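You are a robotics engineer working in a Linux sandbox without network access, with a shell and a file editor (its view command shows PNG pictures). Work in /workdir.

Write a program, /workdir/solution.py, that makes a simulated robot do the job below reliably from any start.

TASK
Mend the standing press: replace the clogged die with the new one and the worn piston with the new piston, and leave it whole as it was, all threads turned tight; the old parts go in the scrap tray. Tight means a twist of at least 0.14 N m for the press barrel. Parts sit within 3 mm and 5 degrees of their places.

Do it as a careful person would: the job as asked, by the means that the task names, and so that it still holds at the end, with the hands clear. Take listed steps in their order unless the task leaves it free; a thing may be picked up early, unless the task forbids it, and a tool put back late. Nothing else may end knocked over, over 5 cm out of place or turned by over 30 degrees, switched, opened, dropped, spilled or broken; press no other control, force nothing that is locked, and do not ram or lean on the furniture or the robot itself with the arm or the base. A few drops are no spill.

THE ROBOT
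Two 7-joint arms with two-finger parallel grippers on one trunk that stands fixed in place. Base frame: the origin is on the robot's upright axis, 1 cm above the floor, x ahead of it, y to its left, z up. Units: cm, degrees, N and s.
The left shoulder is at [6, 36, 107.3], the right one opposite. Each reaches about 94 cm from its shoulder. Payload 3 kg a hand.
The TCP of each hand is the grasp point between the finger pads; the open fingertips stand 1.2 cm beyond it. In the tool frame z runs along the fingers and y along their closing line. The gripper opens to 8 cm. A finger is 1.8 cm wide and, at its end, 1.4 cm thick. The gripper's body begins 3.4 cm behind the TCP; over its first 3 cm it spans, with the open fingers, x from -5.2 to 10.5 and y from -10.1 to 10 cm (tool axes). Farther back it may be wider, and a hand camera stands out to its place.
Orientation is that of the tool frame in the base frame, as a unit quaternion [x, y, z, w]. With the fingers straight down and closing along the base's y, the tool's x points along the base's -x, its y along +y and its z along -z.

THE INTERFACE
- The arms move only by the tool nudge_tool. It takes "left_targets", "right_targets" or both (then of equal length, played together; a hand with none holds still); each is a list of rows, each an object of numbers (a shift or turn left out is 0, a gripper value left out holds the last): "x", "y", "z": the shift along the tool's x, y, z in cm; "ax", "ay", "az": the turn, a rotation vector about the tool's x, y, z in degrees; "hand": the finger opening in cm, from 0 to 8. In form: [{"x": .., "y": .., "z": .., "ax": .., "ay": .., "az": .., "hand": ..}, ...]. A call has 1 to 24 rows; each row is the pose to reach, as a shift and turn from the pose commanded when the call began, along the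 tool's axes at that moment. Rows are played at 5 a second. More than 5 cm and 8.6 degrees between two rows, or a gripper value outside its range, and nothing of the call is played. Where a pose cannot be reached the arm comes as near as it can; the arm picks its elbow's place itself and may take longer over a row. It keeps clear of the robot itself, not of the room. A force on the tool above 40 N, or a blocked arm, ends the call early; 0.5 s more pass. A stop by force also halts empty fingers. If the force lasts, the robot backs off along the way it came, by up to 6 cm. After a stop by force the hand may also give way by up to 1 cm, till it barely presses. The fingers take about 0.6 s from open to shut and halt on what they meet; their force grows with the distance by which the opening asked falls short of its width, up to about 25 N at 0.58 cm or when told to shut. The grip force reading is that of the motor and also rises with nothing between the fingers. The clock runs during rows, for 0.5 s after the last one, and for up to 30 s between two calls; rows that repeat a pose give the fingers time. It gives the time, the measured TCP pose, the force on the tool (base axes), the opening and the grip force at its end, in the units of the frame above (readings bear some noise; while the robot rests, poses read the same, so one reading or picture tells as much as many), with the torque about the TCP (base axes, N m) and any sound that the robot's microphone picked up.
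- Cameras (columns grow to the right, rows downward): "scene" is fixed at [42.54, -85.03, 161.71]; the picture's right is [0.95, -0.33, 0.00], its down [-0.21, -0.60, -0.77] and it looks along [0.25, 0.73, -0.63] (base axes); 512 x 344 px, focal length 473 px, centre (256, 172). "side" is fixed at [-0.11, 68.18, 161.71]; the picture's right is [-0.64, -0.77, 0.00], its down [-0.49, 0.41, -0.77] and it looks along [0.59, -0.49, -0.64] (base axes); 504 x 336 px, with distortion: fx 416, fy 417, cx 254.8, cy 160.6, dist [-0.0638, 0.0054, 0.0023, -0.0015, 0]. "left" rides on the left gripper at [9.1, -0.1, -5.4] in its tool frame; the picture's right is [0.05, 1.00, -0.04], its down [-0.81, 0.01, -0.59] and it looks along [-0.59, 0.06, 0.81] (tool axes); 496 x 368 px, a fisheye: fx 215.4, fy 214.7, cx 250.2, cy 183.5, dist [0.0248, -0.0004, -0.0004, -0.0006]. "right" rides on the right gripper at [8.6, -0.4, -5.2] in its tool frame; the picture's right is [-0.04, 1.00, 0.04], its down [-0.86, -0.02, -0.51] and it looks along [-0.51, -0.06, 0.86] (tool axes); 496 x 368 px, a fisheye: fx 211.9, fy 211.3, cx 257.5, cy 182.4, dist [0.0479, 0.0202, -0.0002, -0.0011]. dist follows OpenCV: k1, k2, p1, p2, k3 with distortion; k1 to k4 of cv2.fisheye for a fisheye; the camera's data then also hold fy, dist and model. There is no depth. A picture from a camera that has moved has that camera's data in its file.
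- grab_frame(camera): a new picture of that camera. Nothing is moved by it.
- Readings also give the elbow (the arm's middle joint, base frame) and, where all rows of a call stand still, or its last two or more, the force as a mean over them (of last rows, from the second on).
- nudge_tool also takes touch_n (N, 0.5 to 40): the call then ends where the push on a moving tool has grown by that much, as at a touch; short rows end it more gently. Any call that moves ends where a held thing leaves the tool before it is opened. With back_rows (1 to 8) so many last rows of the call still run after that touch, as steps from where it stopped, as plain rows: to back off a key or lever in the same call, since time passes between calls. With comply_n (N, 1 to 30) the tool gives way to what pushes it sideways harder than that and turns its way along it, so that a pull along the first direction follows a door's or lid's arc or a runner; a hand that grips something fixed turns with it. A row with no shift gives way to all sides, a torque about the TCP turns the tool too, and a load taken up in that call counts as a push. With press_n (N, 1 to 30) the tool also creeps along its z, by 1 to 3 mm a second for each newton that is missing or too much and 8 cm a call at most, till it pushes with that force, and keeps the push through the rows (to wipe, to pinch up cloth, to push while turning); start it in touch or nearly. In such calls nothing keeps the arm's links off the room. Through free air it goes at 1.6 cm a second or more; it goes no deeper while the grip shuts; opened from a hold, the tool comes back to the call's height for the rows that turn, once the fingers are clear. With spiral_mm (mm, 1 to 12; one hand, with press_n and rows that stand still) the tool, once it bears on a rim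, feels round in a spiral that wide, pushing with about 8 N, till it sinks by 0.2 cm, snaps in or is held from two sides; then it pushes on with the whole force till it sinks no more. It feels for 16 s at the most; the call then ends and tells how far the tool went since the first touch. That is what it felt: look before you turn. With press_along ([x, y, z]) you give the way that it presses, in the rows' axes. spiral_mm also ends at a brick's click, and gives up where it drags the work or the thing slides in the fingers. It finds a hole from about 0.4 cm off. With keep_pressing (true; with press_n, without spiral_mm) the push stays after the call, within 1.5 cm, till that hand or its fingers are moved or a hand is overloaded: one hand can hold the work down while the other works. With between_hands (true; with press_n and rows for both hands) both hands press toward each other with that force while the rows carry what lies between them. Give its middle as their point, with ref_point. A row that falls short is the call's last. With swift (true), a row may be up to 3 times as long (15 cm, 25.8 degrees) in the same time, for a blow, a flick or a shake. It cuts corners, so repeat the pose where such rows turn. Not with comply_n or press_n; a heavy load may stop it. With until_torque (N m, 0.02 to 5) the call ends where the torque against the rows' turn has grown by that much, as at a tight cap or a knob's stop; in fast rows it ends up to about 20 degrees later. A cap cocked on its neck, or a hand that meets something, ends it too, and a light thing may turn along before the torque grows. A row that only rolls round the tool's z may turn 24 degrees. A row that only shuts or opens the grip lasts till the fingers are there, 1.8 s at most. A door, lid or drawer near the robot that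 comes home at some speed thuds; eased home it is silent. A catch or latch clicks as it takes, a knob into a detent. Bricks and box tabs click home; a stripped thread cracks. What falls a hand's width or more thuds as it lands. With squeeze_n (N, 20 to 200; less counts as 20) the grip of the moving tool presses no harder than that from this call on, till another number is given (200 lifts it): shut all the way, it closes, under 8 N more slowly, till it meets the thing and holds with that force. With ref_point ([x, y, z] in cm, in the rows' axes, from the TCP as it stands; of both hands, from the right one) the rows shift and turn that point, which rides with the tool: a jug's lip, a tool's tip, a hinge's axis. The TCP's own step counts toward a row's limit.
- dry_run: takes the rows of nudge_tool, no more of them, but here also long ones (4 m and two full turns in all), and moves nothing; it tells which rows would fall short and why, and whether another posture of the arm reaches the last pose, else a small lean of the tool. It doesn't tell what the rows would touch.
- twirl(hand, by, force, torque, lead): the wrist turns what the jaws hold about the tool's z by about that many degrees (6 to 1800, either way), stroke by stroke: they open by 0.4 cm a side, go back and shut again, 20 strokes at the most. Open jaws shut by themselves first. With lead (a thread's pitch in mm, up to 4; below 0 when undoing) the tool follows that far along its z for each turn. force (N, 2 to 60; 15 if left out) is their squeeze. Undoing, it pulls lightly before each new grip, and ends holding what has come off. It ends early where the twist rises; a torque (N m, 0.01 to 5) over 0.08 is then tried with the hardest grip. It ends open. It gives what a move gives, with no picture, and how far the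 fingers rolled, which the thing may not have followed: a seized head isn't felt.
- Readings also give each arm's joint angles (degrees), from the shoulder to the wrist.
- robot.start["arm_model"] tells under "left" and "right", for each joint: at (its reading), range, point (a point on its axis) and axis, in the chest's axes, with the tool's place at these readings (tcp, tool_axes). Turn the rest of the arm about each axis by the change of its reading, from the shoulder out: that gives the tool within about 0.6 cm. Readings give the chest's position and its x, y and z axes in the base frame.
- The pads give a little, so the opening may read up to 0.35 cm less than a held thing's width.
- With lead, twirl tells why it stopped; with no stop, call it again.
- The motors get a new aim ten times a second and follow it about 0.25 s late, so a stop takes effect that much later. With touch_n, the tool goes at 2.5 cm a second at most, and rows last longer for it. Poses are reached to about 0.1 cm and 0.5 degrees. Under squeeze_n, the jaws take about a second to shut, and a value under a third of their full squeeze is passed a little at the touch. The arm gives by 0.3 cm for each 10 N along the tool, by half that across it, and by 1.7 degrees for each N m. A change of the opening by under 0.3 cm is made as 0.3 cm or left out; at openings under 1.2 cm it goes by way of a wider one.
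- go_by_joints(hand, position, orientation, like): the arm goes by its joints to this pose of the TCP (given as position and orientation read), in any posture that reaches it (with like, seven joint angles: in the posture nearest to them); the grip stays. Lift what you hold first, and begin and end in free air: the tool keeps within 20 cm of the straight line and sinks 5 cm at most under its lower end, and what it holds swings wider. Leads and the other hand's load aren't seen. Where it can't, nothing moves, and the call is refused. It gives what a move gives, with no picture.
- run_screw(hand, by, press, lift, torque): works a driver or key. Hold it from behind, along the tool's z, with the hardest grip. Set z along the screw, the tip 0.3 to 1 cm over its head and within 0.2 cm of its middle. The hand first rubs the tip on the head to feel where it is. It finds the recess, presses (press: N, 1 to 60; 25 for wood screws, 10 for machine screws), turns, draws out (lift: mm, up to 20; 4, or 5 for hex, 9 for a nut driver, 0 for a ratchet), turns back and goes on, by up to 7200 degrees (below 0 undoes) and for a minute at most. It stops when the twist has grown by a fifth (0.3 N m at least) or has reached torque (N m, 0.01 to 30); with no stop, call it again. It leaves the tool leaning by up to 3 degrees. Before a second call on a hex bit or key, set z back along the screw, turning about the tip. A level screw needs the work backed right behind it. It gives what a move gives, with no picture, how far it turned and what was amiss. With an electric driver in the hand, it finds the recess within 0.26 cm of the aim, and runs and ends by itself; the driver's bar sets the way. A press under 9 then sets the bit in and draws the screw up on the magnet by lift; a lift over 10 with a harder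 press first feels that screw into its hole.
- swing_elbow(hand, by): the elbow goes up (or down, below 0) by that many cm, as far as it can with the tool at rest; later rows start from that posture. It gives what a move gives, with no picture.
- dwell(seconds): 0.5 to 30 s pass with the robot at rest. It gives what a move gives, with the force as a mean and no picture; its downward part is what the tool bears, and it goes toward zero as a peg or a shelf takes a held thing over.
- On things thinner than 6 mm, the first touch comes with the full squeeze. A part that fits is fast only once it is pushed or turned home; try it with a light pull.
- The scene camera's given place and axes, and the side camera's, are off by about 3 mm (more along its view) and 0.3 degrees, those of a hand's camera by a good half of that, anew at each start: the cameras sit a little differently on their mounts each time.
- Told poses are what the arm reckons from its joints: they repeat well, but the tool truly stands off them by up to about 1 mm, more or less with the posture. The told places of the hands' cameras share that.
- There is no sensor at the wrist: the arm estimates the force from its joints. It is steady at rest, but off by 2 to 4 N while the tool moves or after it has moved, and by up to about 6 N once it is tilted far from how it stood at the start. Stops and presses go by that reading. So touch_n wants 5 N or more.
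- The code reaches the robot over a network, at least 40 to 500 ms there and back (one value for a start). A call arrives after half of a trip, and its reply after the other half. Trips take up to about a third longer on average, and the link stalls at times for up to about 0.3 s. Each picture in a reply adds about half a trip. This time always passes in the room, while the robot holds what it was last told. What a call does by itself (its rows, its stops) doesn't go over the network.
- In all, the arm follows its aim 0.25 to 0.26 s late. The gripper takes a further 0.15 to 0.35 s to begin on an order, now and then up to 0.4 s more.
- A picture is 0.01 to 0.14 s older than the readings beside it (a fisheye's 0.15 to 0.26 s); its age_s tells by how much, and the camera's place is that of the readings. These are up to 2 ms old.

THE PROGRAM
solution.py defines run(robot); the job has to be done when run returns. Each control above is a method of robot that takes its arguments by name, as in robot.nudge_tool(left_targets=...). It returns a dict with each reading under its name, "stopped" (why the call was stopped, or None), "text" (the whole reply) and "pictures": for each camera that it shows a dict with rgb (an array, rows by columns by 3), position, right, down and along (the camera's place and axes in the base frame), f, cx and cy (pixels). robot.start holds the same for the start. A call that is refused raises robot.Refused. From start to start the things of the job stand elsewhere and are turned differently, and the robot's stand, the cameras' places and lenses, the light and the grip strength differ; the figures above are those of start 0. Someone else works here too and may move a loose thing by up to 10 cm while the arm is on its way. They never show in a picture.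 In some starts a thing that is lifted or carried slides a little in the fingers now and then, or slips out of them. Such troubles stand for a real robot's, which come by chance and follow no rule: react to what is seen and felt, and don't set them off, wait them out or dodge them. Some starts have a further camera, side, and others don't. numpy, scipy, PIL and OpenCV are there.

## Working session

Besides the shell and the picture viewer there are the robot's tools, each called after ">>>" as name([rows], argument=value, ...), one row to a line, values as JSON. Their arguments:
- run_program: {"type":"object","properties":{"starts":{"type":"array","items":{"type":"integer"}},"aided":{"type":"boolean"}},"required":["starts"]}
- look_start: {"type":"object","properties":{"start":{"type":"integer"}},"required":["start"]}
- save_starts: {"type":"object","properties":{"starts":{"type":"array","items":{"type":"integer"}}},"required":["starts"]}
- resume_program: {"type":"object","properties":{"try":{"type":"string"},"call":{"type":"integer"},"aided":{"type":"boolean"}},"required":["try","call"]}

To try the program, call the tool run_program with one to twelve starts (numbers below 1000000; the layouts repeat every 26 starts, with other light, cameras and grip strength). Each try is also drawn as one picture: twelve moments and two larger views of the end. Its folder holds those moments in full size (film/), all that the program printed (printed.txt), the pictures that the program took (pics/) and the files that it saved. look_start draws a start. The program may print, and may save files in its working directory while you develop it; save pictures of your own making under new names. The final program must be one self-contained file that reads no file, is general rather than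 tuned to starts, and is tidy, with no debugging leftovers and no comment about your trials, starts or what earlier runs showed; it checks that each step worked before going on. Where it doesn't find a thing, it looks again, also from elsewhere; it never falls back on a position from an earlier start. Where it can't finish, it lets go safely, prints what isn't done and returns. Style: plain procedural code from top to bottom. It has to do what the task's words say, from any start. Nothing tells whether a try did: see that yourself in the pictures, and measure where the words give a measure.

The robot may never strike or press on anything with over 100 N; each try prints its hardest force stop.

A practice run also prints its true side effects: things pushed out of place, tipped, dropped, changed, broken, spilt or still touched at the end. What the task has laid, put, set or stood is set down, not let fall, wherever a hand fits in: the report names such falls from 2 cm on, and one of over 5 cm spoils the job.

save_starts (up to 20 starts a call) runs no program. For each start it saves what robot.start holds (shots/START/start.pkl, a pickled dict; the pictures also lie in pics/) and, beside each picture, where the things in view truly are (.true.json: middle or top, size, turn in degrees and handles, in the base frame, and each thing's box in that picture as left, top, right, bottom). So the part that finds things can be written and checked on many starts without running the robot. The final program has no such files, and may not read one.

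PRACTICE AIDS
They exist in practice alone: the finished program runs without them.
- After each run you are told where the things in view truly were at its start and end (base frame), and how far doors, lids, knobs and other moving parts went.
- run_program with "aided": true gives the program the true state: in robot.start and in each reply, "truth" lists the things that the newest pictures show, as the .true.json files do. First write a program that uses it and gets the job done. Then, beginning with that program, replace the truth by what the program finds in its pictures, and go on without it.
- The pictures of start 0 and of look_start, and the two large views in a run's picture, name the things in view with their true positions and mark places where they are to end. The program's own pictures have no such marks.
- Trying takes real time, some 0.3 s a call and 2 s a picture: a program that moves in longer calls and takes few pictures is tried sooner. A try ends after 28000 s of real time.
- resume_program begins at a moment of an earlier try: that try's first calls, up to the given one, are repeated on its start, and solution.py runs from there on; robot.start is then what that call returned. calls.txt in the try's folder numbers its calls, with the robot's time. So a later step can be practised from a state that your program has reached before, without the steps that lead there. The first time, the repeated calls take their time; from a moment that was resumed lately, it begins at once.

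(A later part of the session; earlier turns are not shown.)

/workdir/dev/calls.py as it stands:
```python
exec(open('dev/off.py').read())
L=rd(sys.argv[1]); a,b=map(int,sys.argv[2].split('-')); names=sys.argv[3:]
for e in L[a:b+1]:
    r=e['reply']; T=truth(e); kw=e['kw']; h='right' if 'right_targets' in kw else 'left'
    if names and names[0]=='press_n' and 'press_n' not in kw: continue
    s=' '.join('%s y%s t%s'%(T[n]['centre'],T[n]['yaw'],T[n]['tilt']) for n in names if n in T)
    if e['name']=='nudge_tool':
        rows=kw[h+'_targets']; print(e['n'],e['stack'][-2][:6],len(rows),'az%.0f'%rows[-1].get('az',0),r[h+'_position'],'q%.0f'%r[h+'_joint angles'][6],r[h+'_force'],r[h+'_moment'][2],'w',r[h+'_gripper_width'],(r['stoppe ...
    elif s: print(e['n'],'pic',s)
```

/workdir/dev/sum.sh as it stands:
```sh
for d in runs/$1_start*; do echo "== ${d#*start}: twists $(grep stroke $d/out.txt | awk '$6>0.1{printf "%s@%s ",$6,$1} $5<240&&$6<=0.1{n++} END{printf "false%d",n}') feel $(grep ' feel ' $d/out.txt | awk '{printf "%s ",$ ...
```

>>> run_program(starts=[291,289,294,313,308,315,317,320])

```text
start 291: the program ran to its end; ended at 1078 s after 604 calls; force stops 0; side effects: none; picture: runs/037_start291/film.png
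truly, at the start (base frame, cm): press stand middle [66.4, -9.2, 81.6], turned -92.0 degrees; new die middle [74.5, 12.0, 76.0], turned -143.0 degrees; new piston middle [79.0, 16.6, 77.5], turned -170.0 degrees; press bar middle [66.4, -9.2, 87.6], turned -92.0 degrees; press barrel middle [66.4, -9.2, 81.8], turned -92.0 degrees; worn piston middle [66.4, -9.2, 83.6], turned -92.0 degrees; scrap tray top [76.9, -32.6, 74.6], turned -89.0 degrees; spares block middle [72.4, 14.5, 75.5], turned -95.0 degrees; folded red t-shirt middle [77.2, 35.4, 77.3], turned -96.0 degrees; folded white t-shirt middle [77.0, 35.8, 75.2], turned -99.0 degrees
truly, at the end (base frame, cm): press stand middle [66.3, -9.0, 81.6], turned -93.0 degrees; new piston middle [66.3, -9.1, 83.6], turned 176.0 degrees; press bar middle [66.3, -9.1, 87.6], turned -93.0 degrees; press barrel middle [66.3, -9.0, 81.8], turned -45.0 degrees; clogged die middle [73.7, -32.6, 75.3], turned -141.0 degrees; worn piston middle [80.2, -29.0, 77.9], turned -120.0 degrees; scrap tray top [76.9, -32.6, 74.6], turned -89.0 degrees; square tray middle [62.3, -54.3, 75.6], turned -98.0 degrees; folded red t-shirt middle [77.2, 35.4, 77.3], turned -96.0 degrees
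The press is mended. | 605 calls 1267 s

start 289: the program ran to its end; ended at 956 s after 567 calls; force stops 0; side effects: none; picture: runs/037_start289/film.png
truly, at the start (base frame, cm): press stand middle [61.8, 12.0, 82.0], turned -89.0 degrees; new die middle [76.3, 37.9, 76.6], turned -23.0 degrees; new piston middle [69.0, 33.1, 78.1], turned 79.0 degrees; press bar middle [61.8, 12.0, 87.9], turned -89.0 degrees; press barrel middle [61.8, 12.0, 82.3], turned 129.0 degrees; worn piston middle [61.8, 12.0, 84.0], turned -89.0 degrees; scrap tray top [73.9, -9.1, 75.2], turned -89.0 degrees; spares block middle [73.3, 37.1, 76.1], turned -70.0 degrees; folded red t-shirt middle [65.9, 56.1, 77.9], turned -82.0 degrees; folded white t-shirt middle [65.6, 56.5, 75.9], turned -85.0 degrees; scrap tray middle [73.9, -9.1, 76.2], turned -89.0 degrees; metal ring mould middle [76.2, 8.6, 75.9], turned -93.0 degrees
truly, at the end (base frame, cm): press stand middle [62.4, 12.0, 82.0], turned -91.0 degrees; new die middle [62.4, 12.0, 80.1], turned -55.0 degrees; new piston middle [62.4, 12.1, 84.0], turned 58.0 degrees; press bar middle [62.5, 12.0, 87.9], turned -91.0 degrees; press barrel middle [62.4, 12.0, 82.2], turned 23.0 degrees; clogged die middle [76.3, -8.9, 75.9], turned -170.0 degrees; worn piston middle [70.7, -9.0, 78.5], turned -110.0 degrees; scrap tray top [73.9, -9.1, 75.2], turned -89.0 degrees; folded red t-shirt middle [65.9, 56.1, 77.9], turned -82.0 degrees; folded white t-shirt middle [65.6, 56.5, 75.9], turned -85.0 degrees; spares block middle [73.3, 37.1, 76.1], turned -70.0 degrees; square tray middle [74.3, -35.5, 76.1], turned -84.0 degrees
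The press is mended. | 568 calls 1183 s

start 294: the program ran to its end; ended at 1035 s after 583 calls; force stops 0; side effects: none; picture: runs/037_start294/film.png
truly, at the start (base frame, cm): press stand middle [68.7, 16.4, 81.6], turned -85.0 degrees; new die middle [71.1, 35.2, 76.2], turned -42.0 degrees; new piston middle [65.5, 40.1, 77.7], turned -17.0 degrees; press bar middle [68.7, 16.4, 87.6], turned -85.0 degrees; press barrel middle [68.7, 16.4, 81.9], turned -85.0 degrees; worn piston middle [68.7, 16.4, 83.7], turned -85.0 degrees; scrap tray top [79.9, -7.3, 74.9], turned -89.0 degrees; spares block middle [71.4, 39.0, 75.7], turned -98.0 degrees; folded red t-shirt middle [64.4, 59.6, 77.5], turned -78.0 degrees; folded white t-shirt middle [64.0, 59.9, 75.5], turned -81.0 degrees
truly, at the end (base frame, cm): press stand middle [68.9, 16.6, 81.6], turned -87.0 degrees; new die middle [69.0, 16.6, 79.8], turned 1.0 degrees; new piston middle [68.9, 16.5, 83.7], turned -24.0 degrees; press bar middle [69.0, 16.6, 87.6], turned -87.0 degrees; press barrel middle [68.9, 16.6, 81.9], turned -152.0 degrees; clogged die middle [77.7, -9.2, 75.5], turned -141.0 degrees; worn piston middle [75.4, -4.5, 78.1], turned -70.0 degrees; scrap tray top [79.9, -7.3, 74.9], turned -89.0 degrees; folded red t-shirt middle [64.4, 59.6, 77.5], turned -78.0 degrees; folded white t-shirt middle [64.0, 59.9, 75.5], turned -81.0 degrees; spares block middle [71.4, 39.0, 75.7], turned -98.0 degrees
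The press is mended. | 584 calls 1213 s

start 313: the program ran to its end; ended at 952 s after 563 calls; force stops 0; side effects: none; picture: runs/037_start313/film.png
truly, at the start (base frame, cm): press stand middle [72.2, 3.9, 81.6], turned -110.0 degrees; new die middle [81.9, 26.1, 74.5], turned -169.0 degrees; new piston middle [82.2, 32.2, 77.3], turned -56.0 degrees; press bar middle [72.2, 3.9, 88.1], turned -110.0 degrees; press barrel middle [72.2, 3.9, 81.9], turned -110.0 degrees; worn piston middle [72.2, 3.9, 83.8], turned -110.0 degrees; scrap tray top [71.7, -19.9, 74.1], turned -112.0 degrees; scrap tray middle [71.7, -19.9, 75.1], turned -112.0 degrees; spares block middle [70.6, 27.9, 75.2], turned -84.0 degrees; metal ring mould middle [86.3, -29.7, 74.7], turned 143.0 degrees; square tray middle [71.9, -45.1, 75.1], turned -87.0 degrees; metal ring mould middle [78.8, 0.7, 74.7], turned -98.0 degrees
truly, at the end (base frame, cm): press stand middle [72.4, 4.0, 81.6], turned -110.0 degrees; new die middle [72.4, 4.0, 79.5], turned -160.0 degrees; new piston middle [72.4, 4.0, 83.8], turned -86.0 degrees; press bar middle [72.5, 4.1, 88.1], turned -110.0 degrees; press barrel middle [72.4, 4.0, 81.9], turned -103.0 degrees; clogged die middle [68.9, -18.4, 74.8], turned 10.0 degrees; worn piston middle [72.9, -23.3, 77.7], turned -120.0 degrees; scrap tray top [71.7, -19.9, 74.1], turned -112.0 degrees; folded red t-shirt middle [73.2, 49.0, 76.9], turned -88.0 degrees; square tray middle [71.9, -45.1, 75.1], turned -87.0 degrees; folded white t-shirt middle [72.9, 49.3, 74.8], turned -90.0 degrees; spares block middle [70.6, 27.9, 75.2], turned -84.0 degrees
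The press is mended. | 564 calls 1143 s

start 308: the program ran to its end; ended at 1354 s after 782 calls; force stops 0; side effects: none; picture: runs/037_start308/film.png
truly, at the start (base frame, cm): press stand middle [68.5, -7.5, 81.1], turned -91.0 degrees; new die middle [83.9, 20.7, 75.2], turned 136.0 degrees; new piston middle [72.8, 14.1, 74.6], turned 119.0 degrees; press bar middle [68.5, -7.5, 87.5], turned -91.0 degrees; press barrel middle [68.5, -7.5, 81.4], turned -91.0 degrees; worn piston middle [68.5, -7.5, 83.3], turned -91.0 degrees; scrap tray top [82.4, -26.6, 73.7], turned -97.0 degrees; spares block middle [81.5, 16.7, 74.7], turned -73.0 degrees; folded red t-shirt middle [78.9, 38.6, 76.4], turned -91.0 degrees; folded white t-shirt middle [78.6, 38.9, 74.3], turned -94.0 degrees
truly, at the end (base frame, cm): press stand middle [68.8, -7.6, 81.1], turned -93.0 degrees; new die middle [68.7, -7.6, 79.0], turned -75.0 degrees; new piston middle [68.8, -7.5, 83.3], turned -64.0 degrees; press bar middle [68.8, -7.6, 87.5], turned -94.0 degrees; press barrel middle [68.8, -7.6, 81.4], turned 139.0 degrees; clogged die middle [82.4, -29.4, 74.4], turned 115.0 degrees; worn piston middle [79.4, -23.6, 77.2], turned -124.0 degrees; scrap tray top [82.4, -26.6, 73.7], turned -97.0 degrees; square tray middle [71.8, -53.4, 74.7], turned -95.0 degrees
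The press is mended. | 783 calls 1496 s

start 315: the program ran to its end; ended at 943 s after 530 calls; force stops 0; side effects: none; picture: runs/037_start315/film.png
truly, at the start (base frame, cm): press stand middle [61.8, 12.0, 82.0], turned -89.0 degrees; new die middle [76.3, 37.9, 76.6], turned -23.0 degrees; new piston middle [69.0, 33.1, 78.1], turned 79.0 degrees; press bar middle [61.8, 12.0, 87.9], turned -89.0 degrees; press barrel middle [61.8, 12.0, 82.3], turned 129.0 degrees; worn piston middle [61.8, 12.0, 84.0], turned -89.0 degrees; scrap tray top [73.9, -9.1, 75.2], turned -89.0 degrees; scrap tray middle [73.9, -9.1, 76.2], turned -89.0 degrees; spares block middle [73.3, 37.1, 76.1], turned -70.0 degrees; metal ring mould middle [76.2, 8.6, 75.9], turned -93.0 degrees; folded red t-shirt middle [65.9, 56.1, 77.9], turned -82.0 degrees; folded white t-shirt middle [65.6, 56.5, 75.9], turned -85.0 degrees; square tray middle [74.3, -35.5, 76.1], turned -84.0 degrees
truly, at the end (base frame, cm): press stand middle [61.9, 12.0, 82.0], turned -90.0 degrees; new die middle [61.9, 12.0, 80.1], turned -44.0 degrees; new piston middle [61.9, 11.9, 84.0], turned 59.0 degrees; press bar middle [61.9, 12.0, 87.9], turned -91.0 degrees; press barrel middle [61.9, 12.0, 82.2], turned 12.0 degrees; clogged die middle [73.4, -6.2, 75.9], turned -50.0 degrees; worn piston middle [70.9, -11.9, 78.5], turned -110.0 degrees; scrap tray top [73.9, -9.1, 75.2], turned -89.0 degrees; folded red t-shirt middle [65.9, 56.1, 77.9], turned -82.0 degrees; folded white t-shirt middle [65.6, 56.5, 75.9], turned -85.0 degrees; spares block middle [73.3, 37.1, 76.1], turned -70.0 degrees; square tray middle [74.3, -35.5, 76.1], turned -84.0 degrees
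The press is mended. | 531 calls 1149 s

start 317: the program ran to its end; ended at 1064 s after 576 calls; force stops 0; side effects: none; picture: runs/037_start317/film.png
truly, at the start (base frame, cm): press stand middle [66.4, -9.2, 81.6], turned -92.0 degrees; new die middle [74.5, 12.0, 76.0], turned -143.0 degrees; new piston middle [79.0, 16.5, 77.5], turned -170.0 degrees; press bar middle [66.4, -9.2, 87.6], turned -92.0 degrees; press barrel middle [66.4, -9.2, 81.8], turned -92.0 degrees; worn piston middle [66.4, -9.2, 83.6], turned -92.0 degrees; scrap tray top [76.9, -32.6, 74.6], turned -89.0 degrees; spares block middle [72.4, 14.4, 75.5], turned -95.0 degrees
truly, at the end (base frame, cm): press stand middle [66.7, -9.3, 81.6], turned -93.0 degrees; new die middle [66.8, -9.3, 79.6], turned -105.0 degrees; new piston middle [66.8, -9.2, 83.6], turned 177.0 degrees; press bar middle [66.8, -9.3, 87.6], turned -93.0 degrees; press barrel middle [66.7, -9.3, 81.8], turned -104.0 degrees; clogged die middle [73.7, -32.7, 75.3], turned -142.0 degrees; worn piston middle [80.1, -28.9, 77.9], turned -121.0 degrees; scrap tray top [76.9, -32.6, 74.6], turned -89.0 degrees; square tray middle [62.3, -54.3, 75.6], turned -98.0 degrees; folded red t-shirt middle [77.2, 35.4, 77.3], turned -96.0 degrees
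The press is mended. | 577 calls 1252 s

start 320: the program ran to its end; ended at 1087 s after 691 calls; force stops 0; side effects: none; picture: runs/037_start320/film.png
truly, at the start (base frame, cm): press stand middle [68.7, 16.5, 81.6], turned -85.0 degrees; new die middle [71.1, 35.2, 76.2], turned -42.0 degrees; new piston middle [65.5, 40.1, 77.7], turned -17.0 degrees; press bar middle [68.7, 16.5, 87.6], turned -85.0 degrees; press barrel middle [68.7, 16.5, 81.9], turned -85.0 degrees; worn piston middle [68.7, 16.5, 83.7], turned -85.0 degrees; scrap tray top [79.9, -7.3, 74.9], turned -89.0 degrees; spares block middle [71.4, 39.0, 75.7], turned -98.0 degrees; folded red t-shirt middle [64.4, 59.6, 77.5], turned -78.0 degrees; scrap tray middle [79.9, -7.3, 75.9], turned -89.0 degrees; folded white t-shirt middle [64.0, 59.9, 75.5], turned -81.0 degrees
truly, at the end (base frame, cm): press stand middle [68.6, 16.5, 81.6], turned -86.0 degrees; new die middle [68.6, 16.5, 79.8], turned 1.0 degrees; new piston middle [68.6, 16.6, 83.7], turned -25.0 degrees; press bar middle [68.6, 16.4, 87.6], turned -87.0 degrees; press barrel middle [68.6, 16.5, 81.9], turned -140.0 degrees; clogged die middle [77.8, -5.7, 75.5], turned -31.0 degrees; worn piston middle [83.7, -4.1, 78.1], turned -120.0 degrees; scrap tray top [79.9, -7.3, 74.9], turned -89.0 degrees; folded red t-shirt middle [64.4, 59.6, 77.5], turned -78.0 degrees; folded white t-shirt middle [64.0, 59.9, 75.5], turned -81.0 degrees; spares block middle [71.4, 39.0, 75.7], turned -98.0 degrees
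The press is mended. | 692 calls 1319 s
```

```bash
cd /workdir && sh dev/sum.sh 037; for d in runs/037_*; do echo $d; grep -A7 "turn_back" $d/out.txt | tr '\n' ';' | tr -s ' ' | cut -c1-300; echo; done
```

```text
== 289: twists 0.13@431 0.20@441 0.20@451 0.20@464 0.14@477 false0 feel -0.14 0.01 -0.00 0.03 0.00  pecks 3 2 3 3 bumps 
   484 The barrel is tight: it held against 0.20 N m.
== 291: twists 0.15@456 0.17@466 0.17@489 0.22@501 0.39@512 false3 feel 0.35 0.02 -0.01 0.00 0.03  pecks 3 2 3 3 bumps 
   519 The barrel is tight: it held against 0.39 N m.
== 294: twists 0.14@465 0.24@482 false1 feel -0.12 0.03 -0.01 0.05 -0.01  pecks 3 2 4 3 bumps 
   490 The barrel is tight: it held against 0.24 N m.
== 308: twists 0.14@616 0.24@628 false4 feel 0.06 -0.00 -0.01 0.01 -0.04  pecks 3 0 0 2 3 3 bumps 
   373 tighten barrel: the left hand stopped on its way ( the held thing left the tool; the commanded pose is no
   475 tighten barrel: the left hand stopped on its way ( the held thing left the tool; the commanded pose is no
   635 The barrel is tight: it held against 0.24 N m.
   673 install new piston: the wrist can't get to the new piston that way
== 313: twists 0.22@431 0.11@452 0.26@465 false3 feel -0.03 0.01 -0.00 -0.01 0.00  pecks 3 2 3 3 bumps 
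   472 The barrel is tight: it held against 0.26 N m.
== 315: twists 0.27@442 false0 feel 0.47 0.03 0.00 0.01 0.01  pecks 3 2 3 3 bumps 
   449 The barrel is tight: it held against 0.27 N m.
== 317: twists 0.15@456 0.17@469 0.50@482 false3 feel -0.28 -0.04 -0.04 -0.03 -0.02  pecks 3 4 3 3 bumps 
   489 The barrel is tight: it held against 0.50 N m.
== 320: twists 0.19@535 0.11@544 0.14@563 0.26@572 false10 feel 0.07 0.01 0.01 0.04 0.03  pecks 3 0 2 3 0 3 bumps 
   350 tighten barrel: the left hand stopped on its way ( the held thing left the tool; the commanded pose is no
   579 The barrel is tight: it held against 0.26 N m.
runs/037_start289
540 == turn_back left t896;546 lower left -> 0.00;547 feel left -> 0.00;548 == inspect bar t914;548 == install bar t914;557 stand True [ 0.06 -0. ] -0.0;557 refit bar [0.02 0.04 0.05] t0.2 0.89;558 == scrap worn piston t927;

runs/037_start291
578 == turn_back left t1016;585 lower left -> 0.03;586 feel left -> 0.03;587 == inspect bar t1036;587 == install bar t1036;596 stand True [-0.09 0.1 ] -1.7;596 refit bar [ 0.02 -0.04 -0.03] t0.9 0.84;597 == scrap worn piston t1056;

runs/037_start294
553 == turn_back left t964;559 lower left -> -0.01;560 feel left -> -0.01;561 == inspect bar t983;561 == install bar t983;570 stand True [0.07 0.01] 0.0;570 refit bar [0.03 0.03 0.01] t0.6 0.88;571 == scrap worn piston t997;

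runs/037_start308
752 == turn_back right t1286;758 lower right -> -0.04;759 feel right -> -0.04;760 == inspect bar t1302;760 == install bar t1302;771 stand True [ 0.06 -0.18] -0.1;771 refit bar [-0. -0.03 0. ] t0.2 0.87;772 == scrap worn piston t1324;

runs/037_start313
536 == turn_back left t894;542 lower left -> 0.00;543 feel left -> 0.00;544 == inspect bar t912;544 == install bar t912;553 stand True [ 0.01 -0.01] -0.1;553 refit bar [0.03 0.04 0.01] t0.2 0.90;554 == scrap worn piston t924;

runs/037_start315
499 == turn_back left t872;505 lower left -> 0.01;506 feel left -> 0.01;507 == inspect bar t889;507 == install bar t889;516 stand True [-0.02 -0.03] -0.1;516 refit bar [-0.01 -0.01 0.01] t0.2 0.88;517 == scrap worn piston t903;

runs/037_start317
551 == turn_back left t1003;557 lower left -> -0.02;558 feel left -> -0.02;559 == inspect bar t1021;559 == install bar t1021;568 stand True [ 0.07 -0.01] -0.1;568 refit bar [0.02 0.01 0.02] t0.9 0.84;569 == scrap worn piston t1042;

runs/037_start320
665 == turn_back left t1034;672 lower left -> 0.03;673 feel left -> 0.03;674 == inspect bar t1053;674 == install bar t1053;683 stand True [-0.14 0.05] -1.1;683 refit bar [-0.02 -0.04 0.02] t0.6 0.90;684 == scrap worn piston t1065;
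```

```bash
cd /workdir && python dev/calls.py 037_start289 422-480 | cut -c1-110 | grep -v "regrip\|settle\|move"; cat dev/t_tight.py | head -30
```

```text
426 stroke 4 az0 [62.01, 12.16, 85.77] q77 [-3.3, 2.0, 8.9] -0.1 w 2.78  
427 stroke 4 az30 [62.03, 12.14, 85.67] q59 [-1.3, 1.4, 1.0] 0.06 w 2.83 ped in row 4 
428 stroke 10 az12 [62.16, 12.2, 85.5] q49 [-3.0, 1.3, 8.6] 0.03 w 2.88  
429 stroke 2 az0 [62.16, 12.2, 85.5] q49 [-0.4, 0.1, 1.6] -0.1 w 4.49  
436 stroke 4 az0 [62.13, 12.2, 85.66] q77 [-3.4, 2.0, 8.8] -0.06 w 2.88  
437 stroke 4 az30 [62.24, 12.19, 85.49] q61 [-0.7, 1.4, 0.7] -0.03 w 2.81 ped in row 3 
438 stroke 10 az12 [62.31, 12.18, 85.43] q51 [-1.1, 1.4, 8.0] 0.15 w 2.88  
439 stroke 2 az0 [62.31, 12.18, 85.43] q51 [0.1, 1.1, 1.1] -0.05 w 4.49  
446 stroke 4 az0 [62.29, 12.12, 85.64] q77 [-1.5, 1.5, 4.1] -0.07 w 2.88  
447 stroke 4 az30 [62.28, 12.1, 85.58] q61 [0.5, 0.2, 1.3] -0.04 w 2.78 ped in row 3 
448 stroke 10 az12 [62.32, 12.12, 85.51] q50 [1.4, 0.7, 4.6] 0.17 w 2.88  
449 stroke 2 az0 [62.32, 12.12, 85.51] q51 [-0.1, 1.3, 0.6] -0.03 w 4.46  
459 stroke 4 az0 [62.36, 12.05, 85.74] q77 [-1.1, 1.1, 3.5] 0.01 w 2.88  
460 stroke 4 az30 [62.35, 12.05, 85.63] q59 [-1.3, -1.3, 1.0] 0.0 w 2.81 ped in row 4 
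461 stroke 10 az12 [62.37, 12.08, 85.59] q49 [-1.5, 1.4, 5.2] 0.27 w 2.88  
462 stroke 2 az0 [62.37, 12.09, 85.59] q49 [-0.4, 0.8, 0.4] 0.07 w 4.49  
472 stroke 4 az0 [62.47, 12.07, 85.68] q77 [-1.4, 1.0, 3.4] 0.05 w 2.88  
473 stroke 4 az30 [62.47, 12.07, 85.6] q59 [0.2, 0.1, 0.3] -0.1 w 2.81 ped in row 4 
474 stroke 10 az12 [62.54, 12.07, 85.53] q48 [-0.7, 0.4, 2.7] 0.21 w 2.88  
475 stroke 2 az0 [62.54, 12.08, 85.44] q48 [-1.7, 0.1, 0.9] 0.07 w 4.49  
478 leave_ 2 az0 [62.54, 12.08, 85.45] q48 [-1.6, 0.0, 0.7] 0.07 w 4.78  
exec(open('dev/off.py').read())
for tag in sys.argv[1:]:
    L=rd(tag); print(tag); rows=[]
    for e in L:
        if 'tighten' in e['stack'] and e['name']=='nudge_tool' and 'press_n' in e['kw']:
            r=e['reply']; T=truth(e); kw=e['kw']; h='right' if 'right_targets' in kw else 'left'
            rows.append((e['n'],kw[h+'_targets'][-1].get('az',0),r[h+'_position'][2],r[h+'_joint angles'][6],r[h+'_force'][2],r[h+'_moment'][2],r[h+'_finger_force'],T['press stand']['yaw'] if 'press stand' in T else np.nan,T['press barrel']['yaw'] if 'press barrel' in T else np.nan,bool(r['stopped'])))
    print(' '.join(('|' if r[1]==0 else '')+'%.0f'%(100*r[5]) for r in rows))
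    rel=[wrap(b[8]-b[7]-a[8]+a[7]) for a,b in zip(rows,rows[1:])]
    k=[i for i,(d,r) in enumerate(zip(rel,rows[1:])) if r[1]>10 and abs(d)<0.8*min(r[1],100)]
    for r in rows[max(0,k[0]-1):k[0]+7] if k else rows[-6:]: print('  n%d az%.0f z%.2f q%.0f F%.1f M%.2f g%.1f stand %.0f barrel %.0f %s'%r)
```

```bash
cd /workdir && python - <<'E'
import glob,re
for f in sorted(glob.glob('runs/02[3-9]_*/out.txt')+glob.glob('runs/03[07]_*/out.txt')):
    ls=open(f).read().split('\n'); on=False; out=[]; last=None
    for l in ls:
        if '== tighten' in l: on=True
        if '== install new piston' in l: on=False
        m=re.search(r'stand (True|False) \[.*\] (\S+)',l)
        if m: last=float(m.group(2))
        m=re.search(r'stroke \w+ -> (\S+) (\S+)',l)
        if on and m and float(m.group(2))>0.1: out.append((float(m.group(2)),last))
    if len(out)>2 or any(abs(t)>3 for _,t in out): print(f[5:17].replace('_start',' '),int(f[14:17])%26,' '.join('%.2f(%.0f)'%o for o in out))
E
```

```text
023 210 2 0.17(0) 0.19(0) 0.31(-1)
023 211 3 0.16(0) 0.11(-0) 0.13(-0) 0.27(-0)
023 213 5 0.13(-0) 0.19(-0) 0.22(-0) 0.18(-1) 0.27(-0)
023 214 6 0.21(-0) 0.12(-0) 0.30(-0)
023 216 8 0.18(-0) 0.14(-0) 0.32(-4)
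024 220 12 0.14(-0) 0.16(0) 0.13(-0) 0.20(-0) 0.21(-0)
024 221 13 0.19(0) 0.19(-0) 0.27(-0)
024 224 16 0.11(-0) 0.15(-1) 0.17(-0) 0.14(-0) 0.19(-2)
024 225 17 0.17(0) 0.20(-0) 0.34(-0)
024 226 18 0.16(-0) 0.17(-1) 0.27(-3)
024 231 23 0.16(0) 0.18(-0) 0.19(-0) 0.16(-0) 0.21(-0)
025 233 25 0.17(-0) 0.14(0) 0.22(-0) 0.20(-0) 0.21(-0)
025 236 2 0.19(-1) 0.16(0) 0.38(-2)
025 239 5 0.22(-0) 0.21(0) 0.34(-2)
025 240 6 0.20(-0) 0.17(-1) 0.13(0) 0.12(-0) 0.20(0)
026 244 10 0.21(-0) 0.17(0) 0.16(-0) 0.18(-0) 0.15(-0) 0.19(-0)
026 264 4 0.17(-0) 0.12(0) 0.18(-0) 0.16(-0) 0.27(0)
028 252 18 0.22(0) 0.17(0) 0.24(-0)
028 256 22 0.17(0) 0.21(-0) 0.27(-0)
028 258 24 0.11(-0) 0.21(0) 0.37(-0)
028 259 25 0.18(-0) 0.18(-0) 0.53(-4)
028 260 0 0.18(-0) 0.21(-1) 0.52(-6)
028 263 3 0.21(-0) 0.11(2) 0.15(0) 0.18(-0) 0.17(-0) 0.17(-0) 0.16(-0) 0.18(-1) 0.18(-1) 0.30(-3)
029 270 10 0.19(0) 0.17(0) 0.35(-1)
029 274 14 0.21(-0) 0.22(-1) 0.35(-3)
030 266 6 0.16(-0) 0.19(-0) 0.18(-1) 0.37(-5)
030 281 21 0.22(0) 0.22(-0) 0.15(-0) 0.29(-0)
030 290 4 0.19(-1) 0.12(-0) 0.30(-2)
037 289 3 0.13(-0) 0.20(-1) 0.20(-1) 0.20(-0) 0.14(-0)
037 291 5 0.15(-0) 0.17(-1) 0.17(-3) 0.22(-0) 0.39(-2)
037 313 1 0.22(-0) 0.11(-0) 0.26(-0)
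037 317 5 0.15(-0) 0.17(-0) 0.50(-1)
037 320 8 0.19(-0) 0.11(-0) 0.14(-2) 0.26(-0)
```

```bash
cd /workdir && cat src/*.py > solution.py && python -c "import solution" && cp solution.py dev/final_038.py && tail -25 solution.py
```

```text
            move(hand, at_height(cell.aim[hand][0], cell.table + 1.5), step=0.3, touch_n=6)
            release()


def run(robot):
    vars(cell).update(robot=robot, reading=robot.start, scale=1.0, things={}, clutter=np.zeros((7, *MAP_SIZE)),
                      mounted=["bar", "worn piston", "barrel", "clogged die"], held=None, lost=[],
                      unmoved=set(), retakes=0, casts={hand: [[0, 0]] for hand in SIDE})
    cell.aim = {hand: tool(hand) for hand in SIDE}
    steps = [(survey,), (find, "tray"), (find, "new piston"), (find, "new die"),
             (put_aside, "bar"), (scrap, "worn piston"), (unscrew, "barrel"), (put_aside, "barrel"),
             (scrap, "clogged die"), (install, "new die"), (tighten, "barrel"), (install, "new piston"),
             (install, "bar"), (inspect, "bar"), (scrap, "worn piston"), (scrap, "clogged die")]
    try:
        while steps:
            persevere(*steps[0])
            del steps[0]
        print("The press is mended.")
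    except Exception as trouble:
        print(f"Stopped, as {trouble}. Not done:", ", ".join(" ".join([step.__name__, *names]) for step, *names in steps))
    for step, *names in ((let_go,), (park, "left"), (park, "right")) if cell.things else ():
        try:
            step(*names)
        except Exception as trouble:
            print(f"The hands aren't cleared, as {trouble}.")
```

>>> run_program(starts=[299,300,301,302,303,304,305,306,307,309,310,311])

```text
start 299: the program ran to its end; ended at 913 s after 558 calls; force stops 0; side effects: none; picture: runs/038_start299/film.png
truly, at the start (base frame, cm): press stand middle [63.7, 13.2, 81.9], turned -83.0 degrees; new die middle [81.6, 19.7, 74.6], turned 10.0 degrees; new piston middle [77.3, 24.1, 78.7], turned -74.0 degrees; press bar middle [63.7, 13.2, 88.6], turned -83.0 degrees; press barrel middle [63.7, 13.2, 82.2], turned -83.0 degrees; worn piston middle [63.7, 13.2, 84.2], turned -83.0 degrees; scrap tray top [74.9, -21.0, 74.2], turned -88.0 degrees; folded red t-shirt middle [71.9, 48.1, 76.9], turned -86.0 degrees; spares block middle [75.7, 24.8, 75.3], turned -109.0 degrees; folded white t-shirt middle [71.6, 48.4, 74.8], turned -89.0 degrees
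truly, at the end (base frame, cm): press stand middle [63.7, 13.3, 81.9], turned -85.0 degrees; new die middle [63.7, 13.4, 79.8], turned -25.0 degrees; new piston middle [63.7, 13.4, 84.2], turned -79.0 degrees; press bar middle [63.7, 13.2, 88.6], turned -84.0 degrees; press barrel middle [63.7, 13.3, 82.2], turned -31.0 degrees; clogged die middle [74.8, -17.2, 74.9], turned -60.0 degrees; worn piston middle [78.0, -23.6, 77.9], turned -120.0 degrees; scrap tray top [74.9, -21.0, 74.2], turned -88.0 degrees; folded red t-shirt middle [71.9, 48.1, 76.9], turned -86.0 degrees; folded white t-shirt middle [71.6, 48.4, 74.8], turned -89.0 degrees; square tray middle [72.9, -44.9, 75.2], turned -82.0 degrees
The barrel is tight: it held against 0.22 N m.
The press is mended.

start 300: the program ran to its end; ended at 938 s after 573 calls; force stops 0; side effects: none; picture: runs/038_start300/film.png
truly, at the start (base frame, cm): press stand middle [62.9, 12.1, 82.3], turned -72.0 degrees; new die middle [71.2, 35.1, 76.7], turned -31.0 degrees; new piston middle [62.7, 32.1, 78.2], turned 150.0 degrees; press bar middle [62.9, 12.1, 88.5], turned -72.0 degrees; press barrel middle [62.9, 12.1, 82.6], turned -72.0 degrees; worn piston middle [62.9, 12.1, 84.4], turned -72.0 degrees; scrap tray top [80.5, -8.3, 75.2], turned -62.0 degrees; spares block middle [67.5, 37.9, 76.2], turned -69.0 degrees; scrap tray middle [80.5, -8.3, 76.1], turned -62.0 degrees; folded red t-shirt middle [58.3, 56.1, 77.9], turned -76.0 degrees; folded white t-shirt middle [58.0, 56.4, 75.9], turned -79.0 degrees; square tray middle [75.9, -33.1, 76.3], turned -77.0 degrees; metal ring mould middle [73.7, 10.0, 75.9], turned -86.0 degrees
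truly, at the end (base frame, cm): press stand middle [63.1, 12.1, 82.3], turned -72.0 degrees; new die middle [63.0, 12.1, 80.4], turned -43.0 degrees; new piston middle [63.1, 12.1, 84.4], turned 158.0 degrees; press bar middle [63.1, 12.0, 88.5], turned -73.0 degrees; press barrel middle [63.1, 12.1, 82.6], turned -17.0 degrees; clogged die middle [82.0, -7.0, 75.9], turned -109.0 degrees; worn piston middle [76.1, -7.9, 78.6], turned -90.0 degrees; scrap tray top [80.5, -8.3, 75.2], turned -62.0 degrees; folded red t-shirt middle [58.3, 56.1, 77.9], turned -76.0 degrees; folded white t-shirt middle [58.0, 56.4, 75.9], turned -79.0 degrees; spares block middle [67.5, 37.9, 76.2], turned -69.0 degrees
The barrel is tight: it held against 0.28 N m.
The press is mended.

start 301: the program ran to its end; ended at 900 s after 543 calls; force stops 0; side effects: none; picture: runs/038_start301/film.png
truly, at the start (base frame, cm): press stand middle [64.6, 6.2, 81.3], turned -83.0 degrees; new die middle [77.2, 28.4, 75.9], turned -10.0 degrees; new piston middle [78.2, 18.2, 77.4], turned -157.0 degrees; press bar middle [64.6, 6.2, 87.3], turned -83.0 degrees; press barrel middle [64.6, 6.2, 81.6], turned -83.0 degrees; worn piston middle [64.6, 6.2, 83.4], turned -83.0 degrees; scrap tray top [72.7, -19.8, 74.6], turned -90.0 degrees; scrap tray middle [72.7, -19.8, 75.6], turned -90.0 degrees; spares block middle [74.0, 28.2, 75.5], turned -89.0 degrees; metal ring mould middle [75.4, -0.8, 75.1], turned -102.0 degrees
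truly, at the end (base frame, cm): press stand middle [64.7, 6.3, 81.3], turned -85.0 degrees; new die middle [64.7, 6.4, 79.5], turned -14.0 degrees; new piston middle [64.7, 6.3, 83.4], turned -172.0 degrees; press bar middle [64.8, 6.3, 87.3], turned -85.0 degrees; press barrel middle [64.7, 6.3, 81.6], turned -98.0 degrees; clogged die middle [76.3, -19.3, 75.2], turned -120.0 degrees; worn piston middle [69.5, -17.9, 77.8], turned -100.0 degrees; scrap tray top [72.7, -19.8, 74.6], turned -90.0 degrees; square tray middle [66.1, -42.9, 75.6], turned -92.0 degrees; folded red t-shirt middle [72.6, 47.8, 77.3], turned -91.0 degrees; folded white t-shirt middle [72.3, 48.2, 75.2], turned -94.0 degrees
The barrel is tight: it held against 0.23 N m.
The press is mended.

start 302: the program ran to its end; ended at 895 s after 545 calls; force stops 0; side effects: none; picture: runs/038_start302/film.png
truly, at the start (base frame, cm): press stand middle [63.6, 5.2, 81.0], turned -85.0 degrees; new die middle [70.6, 19.8, 75.3], turned -163.0 degrees; new piston middle [73.5, 29.6, 78.1], turned 119.0 degrees; press bar middle [63.6, 5.2, 87.2], turned -85.0 degrees; press barrel middle [63.6, 5.2, 81.3], turned -85.0 degrees; worn piston middle [63.6, 5.2, 83.1], turned -85.0 degrees; scrap tray top [77.5, -19.6, 73.9], turned -109.0 degrees; spares block middle [73.3, 26.2, 74.8], turned -93.0 degrees; folded red t-shirt middle [70.8, 49.0, 76.6], turned -86.0 degrees; folded white t-shirt middle [70.5, 49.4, 74.5], turned -88.0 degrees; metal ring mould middle [78.1, 0.9, 74.6], turned -96.0 degrees
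truly, at the end (base frame, cm): press stand middle [63.7, 5.3, 81.0], turned -85.0 degrees; new die middle [63.7, 5.3, 79.0], turned 93.0 degrees; new piston middle [63.8, 5.3, 83.1], turned 104.0 degrees; press bar middle [63.7, 5.4, 87.2], turned -85.0 degrees; press barrel middle [63.7, 5.3, 81.3], turned -90.0 degrees; clogged die middle [78.7, -16.5, 74.5], turned -80.0 degrees; worn piston middle [79.4, -23.0, 77.3], turned -121.0 degrees; scrap tray top [77.5, -19.6, 73.9], turned -109.0 degrees; folded red t-shirt middle [70.8, 49.0, 76.6], turned -86.0 degrees; folded white t-shirt middle [70.5, 49.4, 74.5], turned -88.0 degrees; square tray middle [72.8, -41.9, 74.8], turned -87.0 degrees
The barrel is tight: it held against 0.23 N m.
The press is mended.

start 303: the program ran to its end; ended at 1277 s after 727 calls; force stops 0; side effects: none; picture: runs/038_start303/film.png
truly, at the start (base frame, cm): press stand middle [71.1, 15.9, 82.0], turned -74.0 degrees; new die middle [73.0, 40.2, 75.9], turned -33.0 degrees; new piston middle [81.9, 30.1, 75.3], turned -163.0 degrees; press bar middle [71.1, 15.9, 88.7], turned -74.0 degrees; press barrel middle [71.1, 15.9, 82.3], turned -74.0 degrees; worn piston middle [71.1, 15.9, 84.3], turned -74.0 degrees; scrap tray top [82.3, -5.4, 74.2], turned -72.0 degrees; folded red t-shirt middle [67.2, 59.8, 77.0], turned -76.0 degrees; spares block middle [74.8, 40.9, 75.3], turned -71.0 degrees; folded white t-shirt middle [66.8, 60.1, 74.9], turned -79.0 degrees
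truly, at the end (base frame, cm): press stand middle [71.0, 16.1, 82.0], turned -74.0 degrees; new die middle [71.0, 16.1, 79.9], turned -157.0 degrees; new piston middle [71.0, 16.2, 84.3], turned 112.0 degrees; press bar middle [71.1, 16.1, 88.7], turned -74.0 degrees; press barrel middle [71.0, 16.1, 82.3], turned 83.0 degrees; clogged die middle [78.6, -6.4, 75.0], turned -69.0 degrees; worn piston middle [86.1, -3.6, 77.9], turned -100.0 degrees; scrap tray top [82.3, -5.4, 74.2], turned -72.0 degrees; folded red t-shirt middle [67.2, 59.8, 77.0], turned -76.0 degrees; folded white t-shirt middle [66.8, 60.1, 74.9], turned -79.0 degrees; spares block middle [74.8, 40.9, 75.3], turned -71.0 degrees
The barrel is tight: it held against 0.22 N m.
install new piston: the wrist can't get to the new piston that way
The press is mended.

start 304: the program ran to its end; ended at 1493 s after 702 calls; force stops 0; side effects: none; picture: runs/038_start304/film.png
truly, at the start (base frame, cm): press stand middle [65.4, 9.3, 81.6], turned -76.0 degrees; new die middle [66.6, 28.3, 75.0], turned -172.0 degrees; new piston middle [77.4, 35.7, 78.7], turned -73.0 degrees; press bar middle [65.4, 9.3, 87.5], turned -76.0 degrees; press barrel middle [65.4, 9.3, 81.8], turned -76.0 degrees; worn piston middle [65.4, 9.3, 83.6], turned -76.0 degrees; scrap tray top [80.8, -10.3, 74.7], turned -88.0 degrees; scrap tray middle [80.8, -10.3, 75.7], turned -88.0 degrees; square tray middle [73.1, -38.1, 75.7], turned -89.0 degrees; metal ring mould middle [89.8, -23.7, 75.4], turned -174.0 degrees; metal ring mould middle [76.7, 7.1, 75.4], turned -94.0 degrees; ring post middle [100.4, -24.2, 80.9], turned -84.0 degrees; spares block middle [74.5, 35.9, 75.7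], turned -83.0 degrees; metal ring mould middle [90.6, -38.4, 75.4], turned -173.0 degrees
truly, at the end (base frame, cm): press stand middle [65.2, 9.4, 81.6], turned -76.0 degrees; new die middle [65.3, 9.4, 79.7], turned 122.0 degrees; new piston middle [65.2, 9.3, 83.6], turned -99.0 degrees; press bar middle [65.3, 9.4, 87.5], turned -76.0 degrees; press barrel middle [65.2, 9.4, 81.8], turned -41.0 degrees; clogged die middle [78.3, -10.0, 75.4], turned 50.0 degrees; worn piston middle [83.1, -13.3, 78.0], turned -110.0 degrees; scrap tray top [80.8, -10.3, 74.7], turned -88.0 degrees; folded red t-shirt middle [67.3, 54.8, 77.5], turned -83.0 degrees; folded white t-shirt middle [66.9, 55.2, 75.4], turned -86.0 degrees; square tray middle [73.1, -38.1, 75.7], turned -89.0 degrees; spares block middle [74.5, 35.9, 75.7], turned -83.0 degrees
tighten barrel: the left hand stopped on its way (stopped in row 2 (left hand): the held thing left the tool; the commanded pose is now the measured one)
tighten barrel: not seen in place: bar
The barrel is tight: it held against 0.25 N m.
The press is mended.

start 305: the program ran to its end; ended at 1021 s after 622 calls; force stops 0; side effects: none; picture: runs/038_start305/film.png
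truly, at the start (base frame, cm): press stand middle [68.0, 7.1, 82.9], turned -116.0 degrees; new die middle [78.1, 22.9, 76.7], turned 176.0 degrees; new piston middle [84.4, 23.5, 79.7], turned 94.0 degrees; press bar middle [68.0, 7.1, 89.6], turned -116.0 degrees; press barrel middle [68.0, 7.1, 83.2], turned -116.0 degrees; worn piston middle [68.0, 7.1, 85.2], turned -116.0 degrees; scrap tray top [72.0, -19.6, 75.1], turned -95.0 degrees; scrap tray middle [72.0, -19.6, 76.0], turned -95.0 degrees; spares block middle [83.1, 27.0, 76.2], turned -103.0 degrees; square tray middle [61.7, -40.4, 76.0], turned -103.0 degrees; folded red t-shirt middle [85.0, 47.5, 77.8], turned -102.0 degrees; metal ring mould middle [81.1, -34.1, 75.8], turned 167.0 degrees; folded white t-shirt middle [84.8, 47.9, 75.7], turned -105.0 degrees
truly, at the end (base frame, cm): press stand middle [68.1, 7.2, 82.9], turned -116.0 degrees; new die middle [68.1, 7.2, 80.7], turned -90.0 degrees; new piston middle [68.0, 7.1, 85.2], turned 78.0 degrees; press bar middle [68.2, 7.2, 89.6], turned -116.0 degrees; press barrel middle [68.1, 7.2, 83.1], turned -19.0 degrees; clogged die middle [75.8, -19.1, 75.8], turned -129.0 degrees; worn piston middle [68.3, -17.0, 78.8], turned -130.0 degrees; scrap tray top [72.0, -19.6, 75.1], turned -95.0 degrees; square tray middle [61.7, -40.4, 76.0], turned -103.0 degrees
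The barrel is tight: it held against 0.23 N m.
The press is mended.

start 306: the program ran to its end; ended at 1307 s after 675 calls; force stops 0; side effects: none; picture: runs/038_start306/film.png
truly, at the start (base frame, cm): press stand middle [73.1, 12.0, 81.2], turned -73.0 degrees; new die middle [72.0, 39.6, 74.5], turned -131.0 degrees; new piston middle [77.9, 33.9, 74.5], turned 87.0 degrees; press bar middle [73.1, 12.0, 87.9], turned -73.0 degrees; press barrel middle [73.1, 12.0, 81.5], turned -73.0 degrees; worn piston middle [73.1, 12.0, 83.5], turned -73.0 degrees; scrap tray top [74.6, -12.2, 73.5], turned -90.0 degrees; spares block middle [67.6, 35.4, 74.6], turned -74.0 degrees
truly, at the end (base frame, cm): press stand middle [73.3, 12.3, 81.2], turned -73.0 degrees; new die middle [73.3, 12.3, 79.1], turned -163.0 degrees; new piston middle [73.2, 12.3, 83.5], turned -92.0 degrees; press bar middle [73.3, 12.3, 87.9], turned -73.0 degrees; press barrel middle [73.3, 12.3, 81.5], turned 45.0 degrees; clogged die middle [75.0, -9.7, 74.2], turned -121.0 degrees; worn piston middle [72.3, -15.5, 77.2], turned -80.0 degrees; scrap tray top [74.7, -12.2, 73.5], turned -90.0 degrees; folded red t-shirt middle [61.0, 56.1, 76.2], turned -78.0 degrees; folded white t-shirt middle [60.6, 56.4, 74.2], turned -80.0 degrees; spares block middle [67.6, 35.4, 74.6], turned -74.0 degrees
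The barrel is tight: it held against 0.25 N m.
The press is mended.

start 307: the program ran to its end; ended at 920 s after 564 calls; force stops 0; side effects: none; picture: runs/038_start307/film.png
truly, at the start (base frame, cm): press stand middle [77.2, 15.3, 80.8], turned -73.0 degrees; new die middle [67.7, 35.7, 75.1], turned -139.0 degrees; new piston middle [76.1, 38.6, 76.7], turned -45.0 degrees; press bar middle [77.2, 15.3, 87.1], turned -73.0 degrees; press barrel middle [77.2, 15.3, 81.1], turned -73.0 degrees; worn piston middle [77.2, 15.3, 83.0], turned -73.0 degrees; scrap tray top [74.2, -10.1, 73.6], turned -74.0 degrees; spares block middle [69.7, 37.6, 74.6], turned -73.0 degrees; scrap tray middle [74.2, -10.1, 74.5], turned -74.0 degrees; folded red t-shirt middle [66.3, 57.3, 76.3], turned -83.0 degrees; folded white t-shirt middle [65.9, 57.6, 74.2], turned -85.0 degrees
truly, at the end (base frame, cm): press stand middle [77.1, 15.4, 80.8], turned -74.0 degrees; new die middle [77.2, 15.4, 78.9], turned 116.0 degrees; new piston middle [77.1, 15.5, 83.0], turned -59.0 degrees; press bar middle [77.1, 15.4, 87.2], turned -74.0 degrees; press barrel middle [77.1, 15.4, 81.1], turned 146.0 degrees; clogged die middle [77.8, -9.1, 74.3], turned -120.0 degrees; worn piston middle [70.4, -7.8, 77.1], turned -100.0 degrees; scrap tray top [74.2, -10.1, 73.6], turned -74.0 degrees; folded red t-shirt middle [66.3, 57.3, 76.3], turned -83.0 degrees; folded white t-shirt middle [65.9, 57.6, 74.2], turned -85.0 degrees; spares block middle [69.7, 37.6, 74.6], turned -73.0 degrees; square tray middle [73.1, -33.4, 74.7], turned -84.0 degrees
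The barrel is tight: it held against 0.32 N m.
The press is mended.

start 309: the program ran to its end; ended at 949 s after 520 calls; force stops 0; side effects: none; picture: runs/038_start309/film.png
truly, at the start (base frame, cm): press stand middle [59.8, 14.9, 82.1], turned -79.0 degrees; new die middle [72.2, 30.9, 75.8], turned 178.0 degrees; new piston middle [68.4, 27.4, 78.9], turned 122.0 degrees; press bar middle [59.8, 14.9, 89.1], turned -79.0 degrees; press barrel middle [59.8, 14.9, 82.5], turned -79.0 degrees; worn piston middle [59.8, 14.9, 84.5], turned -79.0 degrees; scrap tray top [71.7, -8.1, 74.2], turned -97.0 degrees; spares block middle [69.5, 34.2, 75.3], turned -91.0 degrees; scrap tray middle [71.7, -8.1, 75.2], turned -97.0 degrees; folded red t-shirt middle [61.6, 54.8, 76.9], turned -79.0 degrees; folded white t-shirt middle [61.3, 55.1, 74.8], turned -81.0 degrees
truly, at the end (base frame, cm): press stand middle [59.8, 15.1, 82.1], turned -79.0 degrees; new die middle [59.9, 15.1, 80.0], turned 120.0 degrees; new piston middle [59.8, 15.1, 84.5], turned 113.0 degrees; press bar middle [59.9, 15.1, 89.1], turned -79.0 degrees; press barrel middle [59.8, 15.1, 82.4], turned -175.0 degrees; clogged die middle [74.7, -8.3, 75.0], turned -140.0 degrees; worn piston middle [69.5, -5.0, 78.0], turned -120.0 degrees; scrap tray top [71.7, -8.1, 74.2], turned -97.0 degrees; folded red t-shirt middle [61.6, 54.8, 76.9], turned -79.0 degrees; folded white t-shirt middle [61.3, 55.1, 74.8], turned -81.0 degrees; spares block middle [69.5, 34.2, 75.3], turned -91.0 degrees; square tray middle [74.7, -35.2, 75.2], turned -80.0 degrees
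The barrel is tight: it held against 0.28 N m.
The press is mended.

start 310: the program ran to its end; ended at 1165 s after 657 calls; force stops 0; side effects: none; picture: runs/038_start310/film.png
truly, at the start (base frame, cm): press stand middle [63.8, 5.1, 82.2], turned -93.0 degrees; new die middle [72.1, 26.3, 76.1], turned 26.0 degrees; new piston middle [73.3, 35.0, 77.7], turned -19.0 degrees; press bar middle [63.8, 5.1, 88.9], turned -93.0 degrees; press barrel middle [63.8, 5.1, 82.5], turned -93.0 degrees; worn piston middle [63.8, 5.1, 84.5], turned -93.0 degrees; scrap tray top [76.0, -18.0, 74.4], turned -87.0 degrees; scrap tray middle [76.0, -18.0, 75.4], turned -87.0 degrees; spares block middle [71.7, 26.9, 75.5], turned -47.0 degrees; folded red t-shirt middle [62.6, 50.2, 77.2], turned -81.0 degrees; square tray middle [72.7, -40.2, 75.5], turned -82.0 degrees; metal ring mould middle [74.1, 3.0, 75.1], turned -91.0 degrees; folded white t-shirt middle [62.3, 50.5, 75.1], turned -83.0 degrees; metal ring mould middle [89.8, -30.2, 75.1], turned -161.0 degrees; ring post middle [97.7, -20.8, 80.5], turned -120.0 degrees
truly, at the end (base frame, cm): press stand middle [64.0, 5.2, 82.2], turned -94.0 degrees; new die middle [63.9, 5.2, 80.1], turned 32.0 degrees; new piston middle [64.0, 5.2, 84.5], turned -54.0 degrees; press bar middle [64.0, 5.2, 88.9], turned -94.0 degrees; press barrel middle [64.0, 5.2, 82.5], turned -3.0 degrees; clogged die middle [80.2, -17.4, 75.2], turned -128.0 degrees; worn piston middle [72.5, -14.4, 78.1], turned -110.0 degrees; scrap tray top [76.0, -18.0, 74.4], turned -87.0 degrees; folded red t-shirt middle [62.6, 50.2, 77.2], turned -81.0 degrees; folded white t-shirt middle [62.3, 50.5, 75.1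], turned -83.0 degrees; square tray middle [72.7, -40.2, 75.5], turned -82.0 degrees; spares block middle [71.7, 26.9, 75.5], turned -47.0 degrees
The barrel is tight: it held against 0.32 N m.
The press is mended.

start 311: the program ran to its end; ended at 929 s after 561 calls; force stops 0; side effects: none; picture: runs/038_start311/film.png
truly, at the start (base frame, cm): press stand middle [67.7, 24.7, 82.3], turned -77.0 degrees; new die middle [72.0, 43.1, 76.4], turned 89.0 degrees; new piston middle [65.5, 49.7, 78.0], turned 126.0 degrees; press bar middle [67.7, 24.7, 88.8], turned -77.0 degrees; press barrel middle [67.7, 24.7, 82.7], turned -149.0 degrees; worn piston middle [67.7, 24.7, 84.5], turned -77.0 degrees; scrap tray top [75.2, 1.5, 74.9], turned -91.0 degrees; spares block middle [72.7, 50.3, 75.9], turned -118.0 degrees; scrap tray middle [75.2, 1.5, 75.9], turned -91.0 degrees; folded red t-shirt middle [62.0, 69.2, 77.5], turned -75.0 degrees; metal ring mould middle [78.0, 23.3, 75.4], turned -86.0 degrees; folded white t-shirt middle [61.7, 69.5, 75.5], turned -78.0 degrees; square tray middle [80.6, -19.8, 75.8], turned -76.0 degrees
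truly, at the end (base frame, cm): press stand middle [67.9, 24.7, 82.3], turned -77.0 degrees; new die middle [67.8, 24.8, 80.2], turned 142.0 degrees; new piston middle [67.8, 24.7, 84.5], turned 119.0 degrees; press bar middle [67.9, 24.7, 88.8], turned -76.0 degrees; press barrel middle [67.9, 24.7, 82.5], turned 30.0 degrees; clogged die middle [77.2, -1.7, 75.6], turned -150.0 degrees; worn piston middle [73.3, 4.7, 78.4], turned -90.0 degrees; scrap tray top [75.2, 1.5, 74.9], turned -91.0 degrees; folded red t-shirt middle [62.0, 69.2, 77.5], turned -75.0 degrees; spares block middle [72.7, 50.3, 75.9], turned -118.0 degrees; folded white t-shirt middle [61.7, 69.5, 75.5], turned -78.0 degrees
The barrel is tight: it held against 0.27 N m.
The press is mended.
```

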